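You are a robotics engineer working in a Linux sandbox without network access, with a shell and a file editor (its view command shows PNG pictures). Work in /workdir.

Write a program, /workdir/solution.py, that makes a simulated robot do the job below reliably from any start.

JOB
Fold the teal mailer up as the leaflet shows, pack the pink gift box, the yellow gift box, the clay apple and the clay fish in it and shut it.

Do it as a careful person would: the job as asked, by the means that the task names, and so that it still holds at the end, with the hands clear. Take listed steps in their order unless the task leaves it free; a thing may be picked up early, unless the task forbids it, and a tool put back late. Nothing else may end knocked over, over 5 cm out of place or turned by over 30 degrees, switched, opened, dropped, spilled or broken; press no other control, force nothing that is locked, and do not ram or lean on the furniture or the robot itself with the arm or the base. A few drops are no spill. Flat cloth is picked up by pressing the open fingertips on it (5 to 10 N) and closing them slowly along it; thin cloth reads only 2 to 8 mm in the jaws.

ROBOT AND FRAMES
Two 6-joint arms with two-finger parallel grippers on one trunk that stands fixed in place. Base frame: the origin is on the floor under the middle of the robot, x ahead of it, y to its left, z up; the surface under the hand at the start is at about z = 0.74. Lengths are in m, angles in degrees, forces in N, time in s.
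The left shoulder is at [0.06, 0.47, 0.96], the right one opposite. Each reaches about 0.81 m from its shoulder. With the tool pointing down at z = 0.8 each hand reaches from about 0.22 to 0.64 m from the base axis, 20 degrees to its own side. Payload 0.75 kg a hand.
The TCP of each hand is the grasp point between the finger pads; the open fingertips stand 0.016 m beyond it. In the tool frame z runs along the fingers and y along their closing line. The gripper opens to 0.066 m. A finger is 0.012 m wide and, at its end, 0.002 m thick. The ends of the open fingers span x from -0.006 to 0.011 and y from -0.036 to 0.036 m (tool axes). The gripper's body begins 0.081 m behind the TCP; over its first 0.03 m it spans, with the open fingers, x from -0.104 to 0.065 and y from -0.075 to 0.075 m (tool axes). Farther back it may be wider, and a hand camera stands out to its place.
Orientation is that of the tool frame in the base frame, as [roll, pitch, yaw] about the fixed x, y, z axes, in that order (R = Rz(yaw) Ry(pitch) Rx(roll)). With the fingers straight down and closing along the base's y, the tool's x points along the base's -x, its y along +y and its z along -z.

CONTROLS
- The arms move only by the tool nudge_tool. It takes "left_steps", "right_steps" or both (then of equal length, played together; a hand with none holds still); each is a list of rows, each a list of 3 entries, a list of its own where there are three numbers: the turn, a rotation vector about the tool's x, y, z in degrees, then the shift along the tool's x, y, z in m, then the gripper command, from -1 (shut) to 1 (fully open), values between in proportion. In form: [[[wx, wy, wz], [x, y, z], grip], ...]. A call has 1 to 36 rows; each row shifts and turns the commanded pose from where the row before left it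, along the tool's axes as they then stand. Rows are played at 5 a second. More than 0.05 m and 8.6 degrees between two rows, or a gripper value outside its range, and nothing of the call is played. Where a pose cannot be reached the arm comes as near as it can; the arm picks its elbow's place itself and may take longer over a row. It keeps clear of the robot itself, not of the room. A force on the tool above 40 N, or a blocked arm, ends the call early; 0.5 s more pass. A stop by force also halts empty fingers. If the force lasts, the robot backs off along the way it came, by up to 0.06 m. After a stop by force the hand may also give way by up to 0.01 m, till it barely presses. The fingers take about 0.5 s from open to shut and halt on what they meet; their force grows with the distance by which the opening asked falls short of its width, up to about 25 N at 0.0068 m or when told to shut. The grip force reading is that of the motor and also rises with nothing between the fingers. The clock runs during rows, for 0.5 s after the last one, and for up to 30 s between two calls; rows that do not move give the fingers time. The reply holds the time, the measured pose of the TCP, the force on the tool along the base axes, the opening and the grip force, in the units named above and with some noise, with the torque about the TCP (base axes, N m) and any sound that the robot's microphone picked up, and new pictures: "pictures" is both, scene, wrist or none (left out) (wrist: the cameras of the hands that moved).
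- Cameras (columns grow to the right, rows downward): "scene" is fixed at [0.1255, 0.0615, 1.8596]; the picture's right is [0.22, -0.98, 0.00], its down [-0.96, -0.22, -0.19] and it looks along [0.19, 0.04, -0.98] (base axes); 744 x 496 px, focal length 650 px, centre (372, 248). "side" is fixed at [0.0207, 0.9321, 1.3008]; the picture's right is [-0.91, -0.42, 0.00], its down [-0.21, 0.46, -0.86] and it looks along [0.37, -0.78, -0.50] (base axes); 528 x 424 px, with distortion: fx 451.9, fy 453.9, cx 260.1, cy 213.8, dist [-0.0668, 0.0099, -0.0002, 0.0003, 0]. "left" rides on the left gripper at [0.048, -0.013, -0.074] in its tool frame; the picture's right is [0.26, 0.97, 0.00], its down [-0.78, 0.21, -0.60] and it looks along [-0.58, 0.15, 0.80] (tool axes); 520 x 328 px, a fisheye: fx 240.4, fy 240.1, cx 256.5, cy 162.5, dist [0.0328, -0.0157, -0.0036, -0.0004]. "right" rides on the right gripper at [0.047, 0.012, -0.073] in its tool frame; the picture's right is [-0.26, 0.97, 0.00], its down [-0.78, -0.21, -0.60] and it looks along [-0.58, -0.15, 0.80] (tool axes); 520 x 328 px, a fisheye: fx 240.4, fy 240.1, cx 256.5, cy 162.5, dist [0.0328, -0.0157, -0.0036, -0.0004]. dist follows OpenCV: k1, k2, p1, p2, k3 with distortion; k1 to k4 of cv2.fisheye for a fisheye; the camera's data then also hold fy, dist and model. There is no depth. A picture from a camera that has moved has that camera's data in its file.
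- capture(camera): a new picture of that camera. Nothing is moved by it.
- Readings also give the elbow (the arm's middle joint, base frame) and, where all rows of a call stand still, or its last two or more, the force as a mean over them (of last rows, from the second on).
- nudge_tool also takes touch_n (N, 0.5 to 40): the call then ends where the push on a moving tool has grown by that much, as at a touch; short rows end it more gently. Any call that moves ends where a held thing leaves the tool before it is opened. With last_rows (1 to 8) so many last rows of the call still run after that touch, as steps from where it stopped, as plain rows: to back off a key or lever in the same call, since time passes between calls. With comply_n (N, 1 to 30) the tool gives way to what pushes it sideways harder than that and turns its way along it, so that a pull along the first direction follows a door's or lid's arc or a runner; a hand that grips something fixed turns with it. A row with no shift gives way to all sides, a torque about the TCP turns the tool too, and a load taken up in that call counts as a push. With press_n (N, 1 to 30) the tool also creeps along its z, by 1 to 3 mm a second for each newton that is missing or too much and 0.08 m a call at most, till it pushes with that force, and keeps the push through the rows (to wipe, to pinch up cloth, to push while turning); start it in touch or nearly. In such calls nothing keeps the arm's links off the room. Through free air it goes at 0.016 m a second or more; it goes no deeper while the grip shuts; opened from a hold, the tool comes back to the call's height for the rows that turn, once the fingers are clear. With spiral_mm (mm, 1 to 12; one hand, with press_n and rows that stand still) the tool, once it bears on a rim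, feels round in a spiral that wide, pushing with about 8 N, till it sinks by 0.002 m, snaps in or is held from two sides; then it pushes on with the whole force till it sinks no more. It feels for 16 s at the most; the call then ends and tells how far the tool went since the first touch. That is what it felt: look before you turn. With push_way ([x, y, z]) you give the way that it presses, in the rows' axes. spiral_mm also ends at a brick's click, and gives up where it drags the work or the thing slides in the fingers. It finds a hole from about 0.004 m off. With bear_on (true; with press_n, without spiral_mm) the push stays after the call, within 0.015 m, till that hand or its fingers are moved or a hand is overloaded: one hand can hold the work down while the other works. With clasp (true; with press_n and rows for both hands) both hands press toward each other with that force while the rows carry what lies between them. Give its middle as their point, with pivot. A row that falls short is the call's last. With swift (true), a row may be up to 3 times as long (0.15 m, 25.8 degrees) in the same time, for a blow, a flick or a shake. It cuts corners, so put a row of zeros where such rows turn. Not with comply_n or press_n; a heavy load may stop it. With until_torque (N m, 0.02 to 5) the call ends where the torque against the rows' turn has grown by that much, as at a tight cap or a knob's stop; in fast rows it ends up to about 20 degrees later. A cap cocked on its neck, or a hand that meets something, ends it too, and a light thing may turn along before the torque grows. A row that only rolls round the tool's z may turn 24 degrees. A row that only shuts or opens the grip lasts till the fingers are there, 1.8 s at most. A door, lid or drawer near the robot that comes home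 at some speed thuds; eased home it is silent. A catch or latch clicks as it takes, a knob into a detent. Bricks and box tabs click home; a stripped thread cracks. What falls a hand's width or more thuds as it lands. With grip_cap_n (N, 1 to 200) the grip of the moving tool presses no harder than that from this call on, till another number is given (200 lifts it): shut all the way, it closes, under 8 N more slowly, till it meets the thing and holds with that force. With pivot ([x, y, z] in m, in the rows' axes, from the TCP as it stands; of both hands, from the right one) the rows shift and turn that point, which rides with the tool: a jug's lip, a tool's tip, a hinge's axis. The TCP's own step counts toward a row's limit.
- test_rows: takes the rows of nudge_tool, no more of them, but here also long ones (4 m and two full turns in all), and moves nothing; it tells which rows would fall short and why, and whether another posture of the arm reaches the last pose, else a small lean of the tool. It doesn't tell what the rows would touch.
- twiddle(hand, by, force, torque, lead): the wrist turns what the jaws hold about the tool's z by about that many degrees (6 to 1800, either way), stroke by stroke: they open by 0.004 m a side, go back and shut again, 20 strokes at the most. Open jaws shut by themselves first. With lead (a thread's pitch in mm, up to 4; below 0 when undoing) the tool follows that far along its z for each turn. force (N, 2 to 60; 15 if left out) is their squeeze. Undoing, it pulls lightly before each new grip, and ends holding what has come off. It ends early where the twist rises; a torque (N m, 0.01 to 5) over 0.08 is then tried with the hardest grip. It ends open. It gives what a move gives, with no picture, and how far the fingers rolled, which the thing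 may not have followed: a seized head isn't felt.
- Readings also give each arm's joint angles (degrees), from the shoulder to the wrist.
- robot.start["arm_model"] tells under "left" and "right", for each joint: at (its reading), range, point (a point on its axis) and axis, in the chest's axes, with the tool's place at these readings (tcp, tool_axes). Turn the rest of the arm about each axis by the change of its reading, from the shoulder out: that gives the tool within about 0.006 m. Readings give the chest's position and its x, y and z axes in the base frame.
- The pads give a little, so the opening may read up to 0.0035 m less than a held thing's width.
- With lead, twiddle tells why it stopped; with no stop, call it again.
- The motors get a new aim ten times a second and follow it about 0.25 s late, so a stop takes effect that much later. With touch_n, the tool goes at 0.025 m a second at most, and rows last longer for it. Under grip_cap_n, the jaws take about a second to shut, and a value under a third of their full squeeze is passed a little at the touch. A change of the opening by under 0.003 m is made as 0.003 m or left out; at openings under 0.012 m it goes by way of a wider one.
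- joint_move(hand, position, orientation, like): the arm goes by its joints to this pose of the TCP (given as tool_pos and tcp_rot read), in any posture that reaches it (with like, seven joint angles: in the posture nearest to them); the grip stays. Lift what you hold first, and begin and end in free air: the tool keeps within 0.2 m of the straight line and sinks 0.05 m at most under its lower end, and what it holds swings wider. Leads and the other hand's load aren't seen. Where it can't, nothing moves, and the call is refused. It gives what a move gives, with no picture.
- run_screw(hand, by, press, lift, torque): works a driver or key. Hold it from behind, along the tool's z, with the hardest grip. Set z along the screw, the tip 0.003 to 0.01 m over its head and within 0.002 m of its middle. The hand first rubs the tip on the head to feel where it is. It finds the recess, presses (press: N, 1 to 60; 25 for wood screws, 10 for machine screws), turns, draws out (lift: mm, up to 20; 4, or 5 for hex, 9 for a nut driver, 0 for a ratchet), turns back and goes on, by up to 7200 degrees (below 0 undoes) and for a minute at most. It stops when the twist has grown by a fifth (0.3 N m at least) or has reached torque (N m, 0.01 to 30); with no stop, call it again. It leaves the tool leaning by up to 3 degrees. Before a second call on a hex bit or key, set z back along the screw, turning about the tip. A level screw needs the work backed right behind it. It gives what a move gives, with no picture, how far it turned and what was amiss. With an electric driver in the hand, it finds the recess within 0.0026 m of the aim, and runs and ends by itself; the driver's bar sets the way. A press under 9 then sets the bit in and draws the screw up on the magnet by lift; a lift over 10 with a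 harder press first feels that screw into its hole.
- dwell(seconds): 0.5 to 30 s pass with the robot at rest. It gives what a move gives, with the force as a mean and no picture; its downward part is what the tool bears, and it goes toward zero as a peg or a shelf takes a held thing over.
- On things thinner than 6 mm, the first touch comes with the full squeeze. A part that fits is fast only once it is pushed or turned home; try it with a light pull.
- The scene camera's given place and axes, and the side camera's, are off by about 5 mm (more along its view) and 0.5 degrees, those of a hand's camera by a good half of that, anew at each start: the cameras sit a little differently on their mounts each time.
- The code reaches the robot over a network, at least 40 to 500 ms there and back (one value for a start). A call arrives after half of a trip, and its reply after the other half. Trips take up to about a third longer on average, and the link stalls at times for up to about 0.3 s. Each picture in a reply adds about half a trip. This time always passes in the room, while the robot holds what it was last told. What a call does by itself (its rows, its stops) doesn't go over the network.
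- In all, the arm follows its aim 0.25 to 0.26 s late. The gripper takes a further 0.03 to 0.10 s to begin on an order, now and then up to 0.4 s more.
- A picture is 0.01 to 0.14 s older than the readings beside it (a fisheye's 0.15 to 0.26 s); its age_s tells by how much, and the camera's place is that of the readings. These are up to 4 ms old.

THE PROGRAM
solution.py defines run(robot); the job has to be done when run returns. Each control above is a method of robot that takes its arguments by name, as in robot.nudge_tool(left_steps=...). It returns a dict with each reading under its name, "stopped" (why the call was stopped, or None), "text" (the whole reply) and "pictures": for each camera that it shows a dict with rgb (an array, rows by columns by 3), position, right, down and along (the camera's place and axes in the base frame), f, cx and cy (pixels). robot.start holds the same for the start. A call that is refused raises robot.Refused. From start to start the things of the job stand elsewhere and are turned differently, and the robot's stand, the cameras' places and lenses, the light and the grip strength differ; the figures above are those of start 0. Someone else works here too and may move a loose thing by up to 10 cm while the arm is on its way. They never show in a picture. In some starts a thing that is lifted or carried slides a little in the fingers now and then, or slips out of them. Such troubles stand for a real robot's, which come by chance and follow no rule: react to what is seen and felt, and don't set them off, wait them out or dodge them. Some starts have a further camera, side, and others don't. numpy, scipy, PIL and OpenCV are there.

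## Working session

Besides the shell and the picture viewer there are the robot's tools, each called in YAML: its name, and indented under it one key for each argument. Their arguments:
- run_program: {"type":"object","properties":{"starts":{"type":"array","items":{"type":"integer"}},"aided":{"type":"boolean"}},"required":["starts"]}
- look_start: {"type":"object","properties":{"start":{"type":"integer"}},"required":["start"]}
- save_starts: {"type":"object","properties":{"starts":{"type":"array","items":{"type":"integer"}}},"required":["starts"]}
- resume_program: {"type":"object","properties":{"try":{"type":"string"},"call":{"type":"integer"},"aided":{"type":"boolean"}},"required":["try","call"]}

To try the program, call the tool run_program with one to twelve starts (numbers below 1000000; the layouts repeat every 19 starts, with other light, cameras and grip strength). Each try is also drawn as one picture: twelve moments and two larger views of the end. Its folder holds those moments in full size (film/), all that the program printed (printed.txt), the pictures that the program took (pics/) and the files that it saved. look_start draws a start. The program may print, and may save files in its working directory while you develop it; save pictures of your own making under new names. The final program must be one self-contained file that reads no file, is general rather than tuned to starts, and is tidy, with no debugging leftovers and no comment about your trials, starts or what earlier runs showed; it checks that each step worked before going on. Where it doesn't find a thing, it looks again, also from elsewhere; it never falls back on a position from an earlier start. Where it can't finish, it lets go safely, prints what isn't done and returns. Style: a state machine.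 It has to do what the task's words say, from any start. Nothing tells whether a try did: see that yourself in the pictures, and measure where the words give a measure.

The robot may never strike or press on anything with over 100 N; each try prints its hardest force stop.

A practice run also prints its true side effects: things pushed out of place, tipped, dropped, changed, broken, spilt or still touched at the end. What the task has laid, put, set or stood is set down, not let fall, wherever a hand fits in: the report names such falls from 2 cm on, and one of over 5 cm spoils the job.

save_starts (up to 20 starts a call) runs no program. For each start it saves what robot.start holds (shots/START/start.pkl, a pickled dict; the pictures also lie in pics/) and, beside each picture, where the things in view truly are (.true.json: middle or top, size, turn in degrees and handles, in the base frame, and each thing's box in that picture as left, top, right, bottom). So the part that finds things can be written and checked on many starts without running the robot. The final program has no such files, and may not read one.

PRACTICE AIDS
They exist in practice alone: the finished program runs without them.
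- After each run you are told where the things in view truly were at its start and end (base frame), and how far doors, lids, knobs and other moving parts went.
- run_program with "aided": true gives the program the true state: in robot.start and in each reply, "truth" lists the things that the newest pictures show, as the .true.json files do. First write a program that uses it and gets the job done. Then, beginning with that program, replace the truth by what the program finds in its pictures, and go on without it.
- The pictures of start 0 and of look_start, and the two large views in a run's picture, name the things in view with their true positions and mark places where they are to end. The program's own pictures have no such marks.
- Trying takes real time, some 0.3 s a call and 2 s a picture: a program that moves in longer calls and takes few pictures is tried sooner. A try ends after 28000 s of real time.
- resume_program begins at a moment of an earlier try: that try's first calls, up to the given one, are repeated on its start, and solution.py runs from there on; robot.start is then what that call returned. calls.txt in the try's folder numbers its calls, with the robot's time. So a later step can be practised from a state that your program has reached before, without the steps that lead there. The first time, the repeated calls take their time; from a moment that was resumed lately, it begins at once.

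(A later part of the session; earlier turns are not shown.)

```bash
cd /workdir && cat dev.py
```

```text
"""dev harness: loads src/*.py into one namespace, logs, keeps state for resume, reads truth"""
import glob,pickle,json,os,copy,sys
for _f in sorted(glob.glob('/workdir/src/*.py')): exec(compile(open(_f).read(),_f,'exec'))
A=np.array
CAL={5:{1:[.7,.42,-.12,-1.87,-.49,4.99],-1:[-2.34,-.83,.86,6.52,.29,5.32]},14:{1:[.07,.43,-.49,-1.85,2.13,-1.78],-1:[.76,-.36,.29,-.91,-1.2,-.97]}}
def pname(n):
    n=n.replace('teal mailer ','')
    for a,b in((' wall top',' top'),(' wall',''),('lid wing','wing'),(' flap','')): n=n.replace(a,b)
    return n
def ab(k): return {'base':'B','front':'F','back':'K','lid':'L','tuck':'T'}.get(k) or ''.join(w[0] for w in k.split())
class Spy:
    """wraps the robot: counts calls, keeps the truth"""
    def __init__(s,robot,n=0,T=None):
        s.r=robot; s.n=n; s.T=T or {}; s.start=robot.start; s.Refused=getattr(robot,'Refused',Exception); s.see(robot.start)
    def see(s,r):
        if r.get('truth'): s.fresh=set()
        for t in r.get('truth',[]): k=pname(t['name']); s.T[k]=t; s.fresh.add(k)
    fresh=set()
    def __getattr__(s,k):
        f=getattr(s.r,k)
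        def g(**a):
            r=f(**a); s.last=r; s.n+=1; s.see(r); return r
        return g
    def folds(s): return {k:t['now'] for k,t in s.T.items() if 'now' in t}
    def frame(s):
        m=s.T['teal mailer']; return Frame.on_table(m['centre'][0]*1e3,m['centre'][1]*1e3,m['yaw'])
def hand_parts(w):
    box=lambda x,y,z:A([[a,b,c] for a in x for b in y for c in z],float); P={}
    for s in(1,-1):
        y=w/2
        P['fin%+d'%s]=np.vstack([box((-3.5,8.5),(s*y,s*(y+2)),(16,)),box((-23,28),(s*y,s*(y+25)),(-50,-60))])
        P['root%+d'%s]=box((-18,20),(s*(y+2),s*(y+22)),(-60,-81))
    P['rail']=box((-32,22),(-75,75),(-81,-90)); P['rail2']=box((-32,-10),(-75,75),(-90,-111)); P['body']=box((-30,25),(-25,25),(-90,-135))
    P['d405']=box((-21,21),(-21,21),(-23,0))@about_y(25).T+[-82.5,0,-104]; P['mount']=box((-70,-30),(-15,15),(-110,-130))
    P['fish']=box((36,65),(-25,25),(-68,-95)); P['wrist']=box((-28,28),(-32,32),(-135,-215))
    return {k:p-TIP for k,p in P.items()}
from scipy.spatial import ConvexHull
def _grid(P,ds=3.):
    o=P.outline; lo,hi=o.min(0),o.max(0); g=np.stack(np.meshgrid(np.arange(lo[0],hi[0],ds*2),np.arange(lo[1],hi[1],ds*2)),-1).reshape(-1,2)
    g=g[[cv2.pointPolygonTest(o[:,:2].astype(np.float32),tuple(map(float,p)),False)>=0 for p in g]]
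    e=np.vstack([a+(b-a)*np.linspace(0,1,int(np.linalg.norm(b-a)/ds)+2)[:,None] for a,b in zip(o,np.roll(o,1,0))])
    return np.vstack([np.c_[g,np.full(len(g),1.5)],e])
GRID={k:_grid(P) for k,P in PANELS.items()}
_H={}
def hulls(w):
    w=round(w)
    if w not in _H:
        o={}
        for k,p in hand_parts(w).items():
            h=ConvexHull(p); E={tuple(sorted((s[i],s[j]))) for s in h.simplices for i,j in((0,1),(1,2),(0,2))}
            o[k]=(h.equations,np.vstack([p[a]+(p[b]-p[a])*np.linspace(0,1,9)[:,None] for a,b in E]))
        _H[w]=o
    return _H[w]
def clear(pose,w,folds,other=None,lim=8,table=True):
    """clearances under lim of a hand (tip frame in the mailer frame) to panels, table, other hand"""
    F=panel_frames(folds); out={}
    for k,(eq,pts) in hulls(w).items():
        if table: out[k,'table']=pose(pts)[:,2].min()
        for n in PANELS: out[k,ab(n)]=(pose.local(F[n](GRID[n]))@eq[:,:3].T+eq[:,3]).max(1).min()-1.5
        if other:
            for n,(_,p2) in hulls(other[1]).items(): out[k,'O'+n]=(pose.local(other[0](p2))@eq[:,:3].T+eq[:,3]).max(1).min()
    return ' '.join('%s/%s:%.0f'%(a,b,d) for (a,b),d in sorted(out.items(),key=lambda x:x[1]) if d<lim)
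# ---- path-wide clearance check (dry runs)
G4={k:_grid(P,4.) for k,P in PANELS.items()}; _E={}
def eqs(w):
    w=round(w)
    if w not in _E:
        H=hulls(w); E=[np.unique(e.round(4),axis=0) for e,_ in H.values()]
        _E[w]=(list(H),np.vstack(E),np.cumsum([0]+[len(e) for e in E[:-1]]),[p for _,p in H.values()])
    return _E[w]
def gaps(pose,w,P):
    """(parts x) least distance and index of the nearest point"""
    names,E,idx,_=eqs(w); L=pose.local(P); m=np.flatnonzero((np.abs(L[:,0]+20)<125)&(np.abs(L[:,1])<110)&(L[:,2]<35))
    if not len(m): return np.full(len(names),35.),np.zeros(len(names),int)
    d=np.maximum.reduceat(L[m]@E[:,:3].T+E[:,3],idx,axis=1); return np.minimum(d.min(0),35),m[d.argmin(0)]
def sweep(s,rows,M,fo0,fo1,lim=7,flim=0):
    n=len(next(iter(rows.values()))); worst={}; I=M.inverse()
    def note(k,d,i):
        if d<worst.get(k,(1e9,))[0]: worst[k]=(d,i)
    for i in range(n):
        t=i/max(n-1,1); F=panel_frames({k:fo0.get(k,0)+(fo1.get(k,0)-fo0.get(k,0))*t for k in {*fo0,*fo1}})
        P=np.vstack([F[k](G4[k]) for k in PANELS]); who=np.concatenate([[ab(k)]*len(G4[k]) for k in PANELS])
        st={k:(rows[k][i] if k in rows else (a.aim,a.grip)) for k,a in s.arms.items()}
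        pose={k:I@s.arms[k].tip_at(st[k][0]) for k in st}; W={k:(st[k][1]+1)*33 for k in st}
        for k in st:
            h='R' if k>0 else 'L'; names,_,_,pts=eqs(W[k]); d,j=gaps(pose[k],W[k],P)
            for nm,x,y,p in zip(names,d,j,pts):
                note((h,nm,who[y]),x-1.5,i); w=M(pose[k](p))
                if not nm.startswith('fin'): note((h,nm,'table'),w[:,2].min()-TABLE,i)
                note((h,nm,'stand'),np.maximum(w[:,0]-180,w[:,2]-833).min()-8,i)
            pt=I(s.arms[k].chain(st[k][0])[1]); seg=pt[2]+(pt[3]-pt[2])*np.linspace(0,1,12)[:,None]
            note((h,'forearm','card'),np.linalg.norm(P[::5,None]-seg,axis=2).min()-45,i)
            m=np.ptp(s.arms[k].range,axis=1)/2-np.abs(st[k][0]-s.arms[k].range.mean(1)); note((h,'joint',str(m.argmin())),m.min()-1,i)
        d,_=gaps(pose[1],W[1],pose[-1](np.vstack(eqs(W[-1])[3])))
        for nm,x in zip(eqs(W[1])[0],d): note(('R',nm,'hand'),x-3,i)
        cp={k:s.arms[k].command_for(st[k][0],0,rows[k][i][2] if k in rows else s.arms[k].push)@Frame(TIP) for k in st}
        d,_=gaps(cp[1],W[1],cp[-1](np.vstack(eqs(W[-1])[3])))
        for nm,x in zip(eqs(W[1])[0],d): note(('CMD',nm,'hand'),x-15,i)
        for k in st:
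            for nm,p in zip(eqs(W[k])[0],eqs(W[k])[3]): w=cp[k](p); note(('CMD%+d'%k,nm,'stand'),np.maximum(w[:,0]-180,w[:,2]-833).min()-15,i)
    return ' '.join('%s.%s/%s:%.0f@%d'%(*k,d,i) for k,(d,i) in sorted(worst.items(),key=lambda x:x[1][0]) if d<(flim if k[1].startswith('fin') and k[2] not in('hand','stand') else lim))+' [%d]'%n

V=vec
def harness(Base):
    class X(Base):
        """the real program, logged, with its state kept for resuming and the truth beside its estimates"""
        snap=None; dry=False
        def __init__(s,robot,resume=None):
            s.hist={}; s.f=open('log.txt','w',buffering=1)
            if resume:
                H=pickle.load(open(glob.glob('/workdir/runs/%s*/hist.pkl'%resume[0])[0],'rb')); T,d=pickle.loads(H[resume[1]])
                s.hist={k:v for k,v in H.items() if k<=resume[1]}; s.adrift=False; s.lag={1:11.,-1:11.}; s.__dict__.update(d); s.robot=Spy(robot,resume[1],T); s.reply=robot.start
            else: Base.__init__(s,Spy(robot))
        def log(s,*a): print(*a,file=sys.stdout if s.dry else s.f)
        def save(s):
            if s.dry: return
            s.hist[s.robot.n]=pickle.dumps((s.robot.T,{k:v for k,v in s.__dict__.items() if k not in('robot','hist','f','reply','snap') and not callable(v) or k=='shape'}))
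            pickle.dump(s.hist,open('hist.pkl','wb'))
        def tag(s):
            f=sys._getframe(2)
            while f.f_code.co_name in('go','act','squeeze','both','aside','glance','look','move','wait','hold_down','let_go','play'): f=f.f_back
            return '%s:%d'%(f.f_code.co_name[:10],f.f_lineno)
        def angles(s):
            T=s.robot.T
            if 'teal mailer' not in T: return ''
            m=T['teal mailer']
            return 'M%s y%d t%d '%(np.round(A(m['centre'])*1e3).astype(int).tolist(),m['yaw'],m['tilt'])+' '.join('%s=%.0f'%(ab(k),t['now']) for k,t in sorted(T.items()) if k in s.robot.fresh and abs(t.get('now',0))>0.7)
        def move(s,F,ways,fo=None,**kw):
            tag=s.tag()
            if s.dry:
                rows=s.trace(F,ways,**{k:v for k,v in kw.items() if k in('step','swing','by_joints')}); s.rows=getattr(s,'rows',0)+len(next(iter(rows.values())))+4
                if s.shape: print(tag,sweep(s,rows,s.mailer,s.folds,s.folds),*[rows[k][-1][0].round().astype(int).tolist() for k in rows])
                for k,r in rows.items(): TRACE.extend((tag,k,q,g) for q,g,_ in r)
                return Base.move(s,F,ways,**kw)
            ok=Base.move(s,F,ways,**kw); s.save(); o='%d %s'%(s.robot.n,tag)
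            for k in ways:
                a=s.arms[k]; p=F.local(a.pose.origin)
                o+=' %s%s e%s F%s w%.0f'%('R' if k>0 else 'L',p.round().astype(int).tolist(),(p-F.local(a.goal.origin)).round().astype(int).tolist(),(a.force@F.axes).round().astype(int).tolist(),a.width)
            ex=[l[:200] for l in s.reply['text'].split('\n') if not l.startswith(('time','left_','right_','chest','stops so')) and 'joints allow' not in l]
            if s.snap:
                fr=set(); reply=s.reply
                for c in s.snap.split(): s.robot.capture(camera=c); fr|=s.robot.fresh; s.save()
                s.robot.fresh=fr; o+=' | '+s.angles()
            s.log(o.replace(', ',','),ex or '','' if ok else 'STOPPED'); return ok
        def wait(s,t):
            if not s.dry: Base.wait(s,t); s.save()
        def play(s,c,**k):
            if not s.dry: return Base.play(s,c,**k)
            for a in s.arms.values(): a.joints=a.aim-a.offsets
            return True
        def view(s,camera):
            if s.dry: return None
            v=Base.view(s,camera); v.picture=s.robot.last['pictures'][camera]; v.fresh=set(s.robot.fresh); v.start=v.pose; s.save(); return v
        def dump(s,kind,views,**k):
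            pickle.dump(dict(T=s.robot.T,fresh=set().union(*[v.fresh for v in views]),views=[(v.picture,v.camera,v.arm,v.joints,v.start) for v in views],**k),open('%s%03d.pkl'%(kind,s.robot.n),'wb'))
        def calibrate(s,views):
            s.dump('cal',views,shape=s.shape); g=Base.calibrate(s,views); s.save()
            s.log(s.robot.n,'CAL good %.2f'%g,s.mailer.origin.round(1),round(s.mailer.yaw,1),s.angles(),*[e.round(1).tolist() for e in s.errors.values()]); return g
        def locate(s,views,ranges=None):
            s.assume({k:v[1] for k,v in (ranges or {}).items()})
            if s.dry: return
            before=s.shape; Base.locate(s,views,ranges); s.dump('look',views,shape=before,ranges=ranges); s.save()
            s.robot.fresh=set().union(*[v.fresh for v in views])
            s.log(s.robot.n,'LOOK',s.tag(),'%.0f %.0f %.1f'%(*s.mailer.origin[:2],s.mailer.yaw),' '.join('%s=%.0f'%(ab(k),a) for k,a in sorted(s.folds.items()) if abs(a)>1.5),'mis%.2f'%max(v.misfit(s.shape) for v in views),'\n      TRUE',s.angles(),'t=%.0f'%s.reply['time'])
        def next_state(s):
            st=Base.next_state(s); s.save(); s.log(s.robot.n,'=====',st,'t=%.0f'%s.reply.get('time',0))
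            return None if st and s.until(st) else st
        def recover(s,*a):
            s.log('RECOVER',*a); return Base.recover(s,*a)
        def until(s,st): return False
    return X
TRACE=[]
class DryBot:
    def __init__(s,i=14): s.start=pickle.load(open('/workdir/shots/%d/start.pkl'%i,'rb'))
    def __getattr__(s,k): return lambda **a:{}
def dryjob(Base,x=378,y=0,yaw=-90,i=14,**folds):
    os.makedirs('/tmp/dry',exist_ok=True); os.chdir('/tmp/dry')
    d=harness(Base)(DryBot(i)); d.dry=True; d.shape=Shape(Frame.on_table(x,y,yaw),folds); return d
def load(f):
    d=pickle.load(open(f,'rb')); vs=[]
    for p,c,arm,j,pose in d['views']:
        v=View(p); v.camera,v.arm,v.joints,v.pose,v.picture=c,arm,j,pose,p; vs.append(v)
    d['views']=vs; return d
MID={'front':(0,-88.3),'back':(0,88.6),'lid':(0,175.7),'tuck':(0,259.5)}
for _s,_n in SIDES.items(): MID.update({_n+' outer':(_s*122.7,0),_n+' top':(_s*155.6,0),_n+' inner':(_s*188.3,0),_n+' wing':(_s*107,177),_n+' front ear':(_s*117,-87.5),_n+' back ear':(_s*117,87.5)})
def true_flat(T):
    K=[k for k in MID if k in T and abs(T[k]['now'])<1]; m=T['teal mailer']; P=A([(*MID[k],0) for k in K]); Q=A([T[k]['centre'][:2] for k in K])*1e3
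    r=least_squares(lambda x:np.r_[(Frame.on_table(*x)(P)[:,:2]-Q).ravel(),2*(x[:2]-A(m['centre'][:2])*1e3)],[m['centre'][0]*1e3,m['centre'][1]*1e3,m['yaw']],loss='soft_l1'); return r.x,r.fun.std()
from PIL import Image
def pic(f):
    p=json.load(open(f[:-4]+'.json')); p['rgb']=A(Image.open(f).convert('RGB')); return p
def guard(d):
    import traceback
    try: d.run()
    except Exception: d.log(traceback.format_exc()[-700:])
```

```bash
cd /workdir && cat src/a_geometry.py src/b_motion.py
```

```text
"""Folds the teal mailer, packs four things into it and shuts it.

Lengths are in mm, angles in degrees unless said otherwise, forces in N. The mailer's frame lies on the
table under the middle of its base: u runs along the long side to the right, v toward the lid, z up.
"""
import re
from collections import Counter, namedtuple

import cv2
import numpy as np
from scipy.ndimage import map_coordinates
from scipy.optimize import least_squares
from scipy.spatial.transform import Rotation

TABLE = 740.0
UP = np.array([0.0, 0.0, 1.0])


class Trouble(Exception):
    """A step did not work and cannot be put right."""


class Stopped(Exception):
    """A move was cut short."""


# ---------------------------------------------------------------- geometry

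def vec(*values):
    return np.array(values, float)


def unit(v):
    return np.asarray(v, float) / np.linalg.norm(v)


def cosd(angle):
    return np.cos(np.radians(angle))


def sind(angle):
    return np.sin(np.radians(angle))


def wrap(angle, period=360.0):
    return (angle + period / 2) % period - period / 2


def heading(angle):
    return vec(cosd(angle), sind(angle), 0)


def bearing(v):
    return float(np.degrees(np.arctan2(v[1], v[0])))


def turn(rotation_vector):
    """The matrix of a rotation vector given in degrees."""
    return cv2.Rodrigues(np.radians(np.asarray(rotation_vector, float)))[0]


def turn_vector(matrix):
    return Rotation.from_matrix(matrix).as_rotvec(degrees=True)


def to_front(angle):
    """Tips a hand over toward the front of the mailer, or turns the back wall up."""
    return turn([angle, 0, 0])


def about_y(angle):
    return turn([0, angle, 0])


def about_z(angle):
    return turn([0, 0, angle])


class Frame:
    """A rigid placement: calling it takes local points to the outer frame."""

    def __init__(self, origin=(0, 0, 0), axes=np.eye(3)):
        self.origin, self.axes = np.array(origin, float), np.array(axes, float)

    @classmethod
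    def on_table(cls, x, y, yaw):
        return cls((x, y, TABLE), about_z(yaw))

    @property
    def yaw(self):
        return bearing(self.axes[:, 0])

    def __call__(self, points):
        return np.asarray(points, float) @ self.axes.T + self.origin

    def local(self, points):
        return (np.asarray(points, float) - self.origin) @ self.axes

    def __matmul__(self, inner):
        return Frame(self(inner.origin), self.axes @ inner.axes)

    def inverse(self):
        return Frame(self.local([0, 0, 0]), self.axes.T)


# ---------------------------------------------------------------- the mailer

BOARD = 3.0
WALL_HINGE, LID_HINGE, TUCK_HINGE = 59.0, 118.2, 233.2
EAR_HINGE, WING_HINGE = 90.0, 82.0
OUTER_HINGE, TOP_HINGE, INNER_HINGE, INNER_END, TAB_END = 93.2, 152.2, 159.1, 215.7, 218.8
EAR_END = 144.0
SIDES = {1: "right", -1: "left"}
ENDS = {-1: "front", 1: "back"}

Panel = namedtuple("Panel", "parent hinge outward outline")


def mailer_panels():
    """The panels of the flat blank, parents first: each turns up about a line through `hinge`."""
    def both_ways(half):
        return half + [(-u, v) for u, v in reversed(half)]

    def panel(parent, hinge, outward, outline, su=1, sv=1):
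        flip = vec(su, sv, 1)
        points = np.array([(u, v, BOARD / 2) for u, v in outline]) * flip
        if cv2.contourArea(points[:, :2].astype(np.float32), oriented=True) < 0:
            points = points[::-1]
        return Panel(parent, vec(*hinge, BOARD / 2) * flip, vec(*outward, 0) * flip, points)

    panels = {"base": panel(None, (0, 0), (0, 0), both_ways([(OUTER_HINGE, -WALL_HINGE), (OUTER_HINGE, WALL_HINGE)]))}
    for end, name in ENDS.items():
        top = 117.5 if end < 0 else LID_HINGE
        panels[name] = panel("base", (0, WALL_HINGE), (0, 1), both_ways([(90, WALL_HINGE), (90, top)]), sv=end)
    panels["lid"] = panel("back", (0, LID_HINGE), (0, 1), both_ways([(82.5, LID_HINGE), (82.5, TUCK_HINGE)]))
    panels["tuck"] = panel("lid", (0, TUCK_HINGE), (0, 1),
                           both_ways([(77, TUCK_HINGE), (77, 266), (75, 275), (67, 283.5), (57, 285.8)]))
    for s, side in SIDES.items():
        for end, name in ENDS.items():
            panels[f"{side} {name} ear"] = panel(name, (EAR_HINGE, 0), (1, 0), [
                (90, 62), (EAR_END, 64), (EAR_END, 99.5), (120, 113.5), (90, 116)], s, end)
        panels[f"{side} outer"] = panel("base", (OUTER_HINGE, 0), (1, 0), [
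            (OUTER_HINGE, -60), (TOP_HINGE, -60), (TOP_HINGE, 60), (OUTER_HINGE, 60)], s)
        panels[f"{side} top"] = panel(f"{side} outer", (TOP_HINGE, 0), (1, 0), [
            (TOP_HINGE, -56), (INNER_HINGE, -56), (INNER_HINGE, 56), (TOP_HINGE, 56)], s)
        panels[f"{side} inner"] = panel(f"{side} top", (INNER_HINGE, 0), (1, 0), [
            (INNER_HINGE, -56), (INNER_END, -53), (INNER_END, 53), (INNER_HINGE, 56)], s)
        panels[f"{side} wing"] = panel("lid", (WING_HINGE, 0), (1, 0), [
            (82, 121), (102, 129.7), (114, 140.6), (124, 155.4), (132, 169.6), (132, 208.6), (82, 225.7)], s)
    return panels


PANELS = mailer_panels()


def panel_frames(folds):
    """For each panel, the placement that takes its flat coordinates to the mailer's frame."""
    frames = {"base": Frame()}
    for name, panel in PANELS.items():
        if panel.parent:
            axes = turn(np.cross(panel.outward, UP) * folds.get(name, 0.0))
            frames[name] = frames[panel.parent] @ Frame(panel.hinge - axes @ panel.hinge, axes)
    return frames
# ---------------------------------------------------------------- arms

TIP = vec(2.5, 0, 16)                    # the middle of the fingertips, from the TCP
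FULL_OPENING = 66.0
OPEN, SHUT = 1.0, -1.0
JOINTS = [0, 1, 3, 4, 5, 6]              # the readings that belong to real joints
PLAY = vec(0.07, 0.8, 0.33, 0.35, 0.35, 0.22)       # how far friction holds a joint behind its aim
SAG = vec(0, 0.3, 0.05, 0, 0.12, 0.1)               # how far a joint rests from its aim
STIFFNESS = vec(72, 270, 260, 90, 150, 10) * 1000   # N mm per radian
NEUTRAL = vec(0, 0, 0, 0, 90, 0)                    # of two wrist postures, the one nearer to this is taken

Way = namedtuple("Way", "tip axes grip push", defaults=(None, None, None, None))
Way.__doc__ = "A pose of the fingertips, a grip and the force to press with; None keeps what was."


def opening(width):
    return 2 * width / FULL_OPENING - 1


def tool(camera_side, lean=0.0, toward=0.0):
    """Tool axes: fingers down, the big camera block toward `camera_side`, then leaned to point `toward`."""
    x = -heading(camera_side)
    return turn(np.cross(heading(toward), UP) * lean) @ np.column_stack([x, np.cross(-UP, x), -UP])


class Arm:
    """One arm: its kinematics, what its readings are off by, and what it was last told."""

    def __init__(self, side, start):
        self.side, self.name = side, SIDES[side]
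        model = start["arm_model"][self.name]
        points = np.array(model["point"])[JOINTS] * 1000 + np.array(start["chest position"]) * 1000
        self.shoulder = points[1].round(0)
        self.upper_arm, self.forearm, self.hand = vec(60, 0, 300), 300.0, 200.0
        self.range = np.array(model["range"], float)[JOINTS]
        self.offsets, self.shift = np.zeros(6), np.zeros(3)
        self.grip, self.push = OPEN, np.zeros(3)
        self.read(start)
        self.relax()
        self.command = self.reading

    def chain(self, q):
        """The TCP's frame, and a point on and the direction of each joint's axis."""
        s = self.side
        waist = about_z(s * q[0])
        upper = waist @ about_y(q[1])
        fore = upper @ about_y(q[2])
        rolled = fore @ about_z(s * q[3])
        axes = rolled @ about_y(q[4]) @ about_z(s * q[5])
        elbow = self.shoulder + upper @ self.upper_arm
        wrist = elbow + fore[:, 2] * self.forearm
        points = np.array([self.shoulder, self.shoulder, elbow, wrist, wrist, wrist])
        lines = np.array([s * UP, waist[:, 1], waist[:, 1], s * fore[:, 2], rolled[:, 1], s * axes[:, 2]])
        return Frame(wrist + axes[:, 2] * self.hand, axes), points, lines

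    def tip_at(self, q):
        return Frame(self.shift) @ self.chain(q)[0] @ Frame(TIP)

    def solve(self, tcp, near):
        """The joint angles nearest to `near` that give this TCP frame, ranges aside; None if it is too far."""
        reach = tcp.origin - tcp.axes[:, 2] * self.hand - self.shoulder
        span, upper = np.linalg.norm(reach), np.linalg.norm(self.upper_arm)
        if span >= upper + self.forearm:
            return None
        slope = bearing([reach[2], np.hypot(*reach[:2])])
        bends = [np.degrees(np.arccos((a * a + span * span - b * b) / (2 * a * span)))
                 for a, b in ((upper, self.forearm), (self.forearm, upper))]
        q1 = slope - bends[0] - bearing(self.upper_arm[::-2])
        q2 = slope + bends[1] - q1
        w = (about_z(bearing(reach)) @ about_y(q1 + q2)).T @ tcp.axes
        roll, spin = self.side * bearing(w[:, 2]), self.side * bearing([-w[2, 0], w[2, 1]])
        pitch = np.degrees(np.arccos(np.clip(w[2, 2], -1, 1)))
        options = [vec(self.side * bearing(reach), q1, q2, wrap(roll + k), sign * pitch, wrap(spin + k))
                   for k, sign in ((0, 1), (180, -1))]
        return min(options, key=lambda q: np.abs(q - near)[3:5].sum())

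    def joints_for(self, tip, axes, near):
        """The true joint angles for a pose of the fingertips; None if the arm cannot take it."""
        q = self.solve(Frame(tip - axes @ TIP - self.shift, axes), near)
        if q is None or np.any(np.abs(q - self.offsets - self.range.mean(1)) > np.ptp(self.range, axis=1) / 2 - 1.5):
            return None
        return q

    def read(self, reply):
        axes = Rotation.from_euler("xyz", reply[self.name + "_tcp_rot"], degrees=True).as_matrix()
        self.reading = Frame(np.array(reply[self.name + "_tool_pos"]) * 1000, axes)
        self.joints = np.array(reply[self.name + "_joint angles"])[JOINTS]
        if abs(self.joints[4]) > 10:
            finer = self.solve(self.reading, self.joints)
            if finer is not None and np.abs(finer - self.joints).max() < 1:
                self.joints = finer
        self.force = np.array(reply[self.name + "_force"])
        self.width = reply[self.name + "_grip_width"] * 1000

    def relax(self):
        """Lets the next move begin from where the arm stands, without a push."""
        self.aim, self.push = self.joints + self.offsets, np.zeros(3)

    @property
    def pose(self):
        """Where the fingertips truly are."""
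        return self.tip_at(self.joints + self.offsets)

    @property
    def goal(self):
        """Where the fingertips are meant to be."""
        return self.tip_at(self.aim)

    def command_for(self, q, moving, push):
        """The TCP frame to ask for so that the soft joints come to `q` and the tips press with `push`."""
        tcp, points, lines = self.chain(q)
        give = np.degrees(np.cross(lines, tcp(TIP) - points) @ push / STIFFNESS)
        asked = np.clip(q - self.offsets - SAG + PLAY * moving + give, self.range[:, 0] + 0.2, self.range[:, 1] - 0.2)
        return self.chain(asked)[0]


class Hands:
    """Moves both arms along fingertip paths and takes the pictures."""

    def __init__(self, robot):
        self.robot = robot
        self.arms = {side: Arm(side, robot.start) for side in SIDES}
        self.reply, self.clicks, self.adrift = robot.start, 0, False

    def take(self, reply):
        self.reply = reply
        self.clicks += str(reply.get("heard")).count("click")
        for arm in self.arms.values():
            arm.read(reply)

    def trace(self, frame, ways, step=30.0, swing=7.0, by_joints=False):
        """Rows of (joint angles, grip, push) for each side, the ways of both sides played together."""
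        rows = {side: [(self.arms[side].aim, self.arms[side].grip, self.arms[side].push)] for side in ways}
        for i in range(max(map(len, ways.values()))):
            legs, count = {}, 1
            for side, path in ways.items():
                arm, way = self.arms[side], path[i] if i < len(path) else Way()
                q, grip, push = rows[side][-1]
                start = arm.tip_at(q)
                end = Frame(start.origin if way.tip is None else frame(way.tip),
                            start.axes if way.axes is None else frame.axes @ way.axes)
                twist = turn_vector(start.axes.T @ end.axes)
                last = arm.joints_for(end.origin, end.axes, NEUTRAL if by_joints else q)
                if last is None:
                    raise Trouble(f"the {arm.name} hand cannot reach {end.origin.round()}")
                angle = np.abs(last - q)[3:].sum() if by_joints else np.linalg.norm(twist)
                count = max(count, int(np.ceil(max(np.linalg.norm(end.origin - start.origin) / step, angle / swing))))
                legs[side] = (q, last, start, end, twist, grip, grip if way.grip is None else way.grip,
                              push, push if way.push is None else frame.axes @ way.push)
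            for side, (q, last, start, end, twist, grip0, grip1, push0, push1) in legs.items():
                for t in np.arange(1, count + 1) / count:
                    tip = start.origin + (end.origin - start.origin) * t
                    arm = self.arms[side]
                    now = q + (last - q) * t if by_joints else \
                        arm.joints_for(tip, start.axes @ turn(twist * t), rows[side][-1][0])
                    if now is None or np.abs(now - rows[side][-1][0]).max() > 60:
                        raise Trouble(f"the {arm.name} hand cannot pass {tip.round()}")
                    rows[side].append((now, grip0 + (grip1 - grip0) * t, push0 + (push1 - push0) * t))
        return rows

    def move(self, frame, ways, step=30.0, swing=7.0, by_joints=False, **options):
        """Plays paths given in `frame` as {side: [Way, ...]}; returns whether they ran to their end."""
        rows = self.trace(frame, ways, step, swing, by_joints)
        commands = {}
        for side, path in rows.items():
            arm, moving = self.arms[side], np.zeros(6)
            commands[side] = []
            for (before, _, _), (q, grip, push) in zip(path, path[1:] + path[-1:]):
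                moving = np.clip(moving + (q - before) / 0.15, -1, 1)
                commands[side].append((arm.command_for(q, moving, push), grip))
            commands[side].append((arm.command_for(q, 0, push), grip))
            arm.aim, arm.grip, arm.push = path[-1]
        return self.play(commands, **options)

    def play(self, commands, **options):
        """Sends TCP frames as rows, split where a row would be too long and into calls of 36 rows."""
        steps = {side: [] for side in commands}
        poses = {side: [self.arms[side].command] for side in commands}
        for targets in zip(*commands.values()):
            legs = {side: (poses[side][-1], frame, turn_vector(poses[side][-1].axes.T @ frame.axes), grip)
                    for side, (frame, grip) in zip(commands, targets)}
            parts = 1 + int(max(max(np.linalg.norm(b.origin - a.origin) / 48, np.linalg.norm(twist) / 8.3)
                                for a, b, twist, _ in legs.values()))
            for side, (a, b, twist, grip) in legs.items():
                for _ in range(parts):
                    shift = (b.origin - a.origin) @ poses[side][-1].axes / parts
                    steps[side].append([(twist / parts).tolist(), (shift / 1000).tolist(), float(grip)])
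                    poses[side].append(poses[side][-1] @ Frame(shift, turn(twist / parts)))
        for first in range(0, len(next(iter(steps.values()))), 36):
            rows = {SIDES[side] + "_steps": path[first:first + 36] for side, path in steps.items()}
            self.take(self.robot.nudge_tool(**rows, **options))
            short = re.search(r"out of reach\D*(\d+)", self.reply["text"])
            for side, path in poses.items():
                self.arms[side].command = path[min(first + (int(short[1]) if short else 36), len(path) - 1)]
            if self.reply["stopped"]:
                for arm in self.arms.values():
                    arm.command = arm.reading
            if self.reply["stopped"] or short:
                self.adrift = True
                for side in commands:
                    self.arms[side].relax()
                return False
        return True

    def realign(self):
        """Rows count from a commanded pose that a stop leaves uncertain; this sets it anew, in free air."""
        for arm in self.arms.values():
            self.take(self.robot.joint_move(
                hand=arm.name, position=(arm.command.origin / 1000).tolist(),
                orientation=Rotation.from_matrix(arm.command.axes).as_euler("xyz", degrees=True).tolist(),
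                like=list(self.reply[arm.name + "_joint angles"])))
        self.adrift = False

    def wait(self, seconds):
        self.take(self.robot.dwell(seconds=seconds))
```

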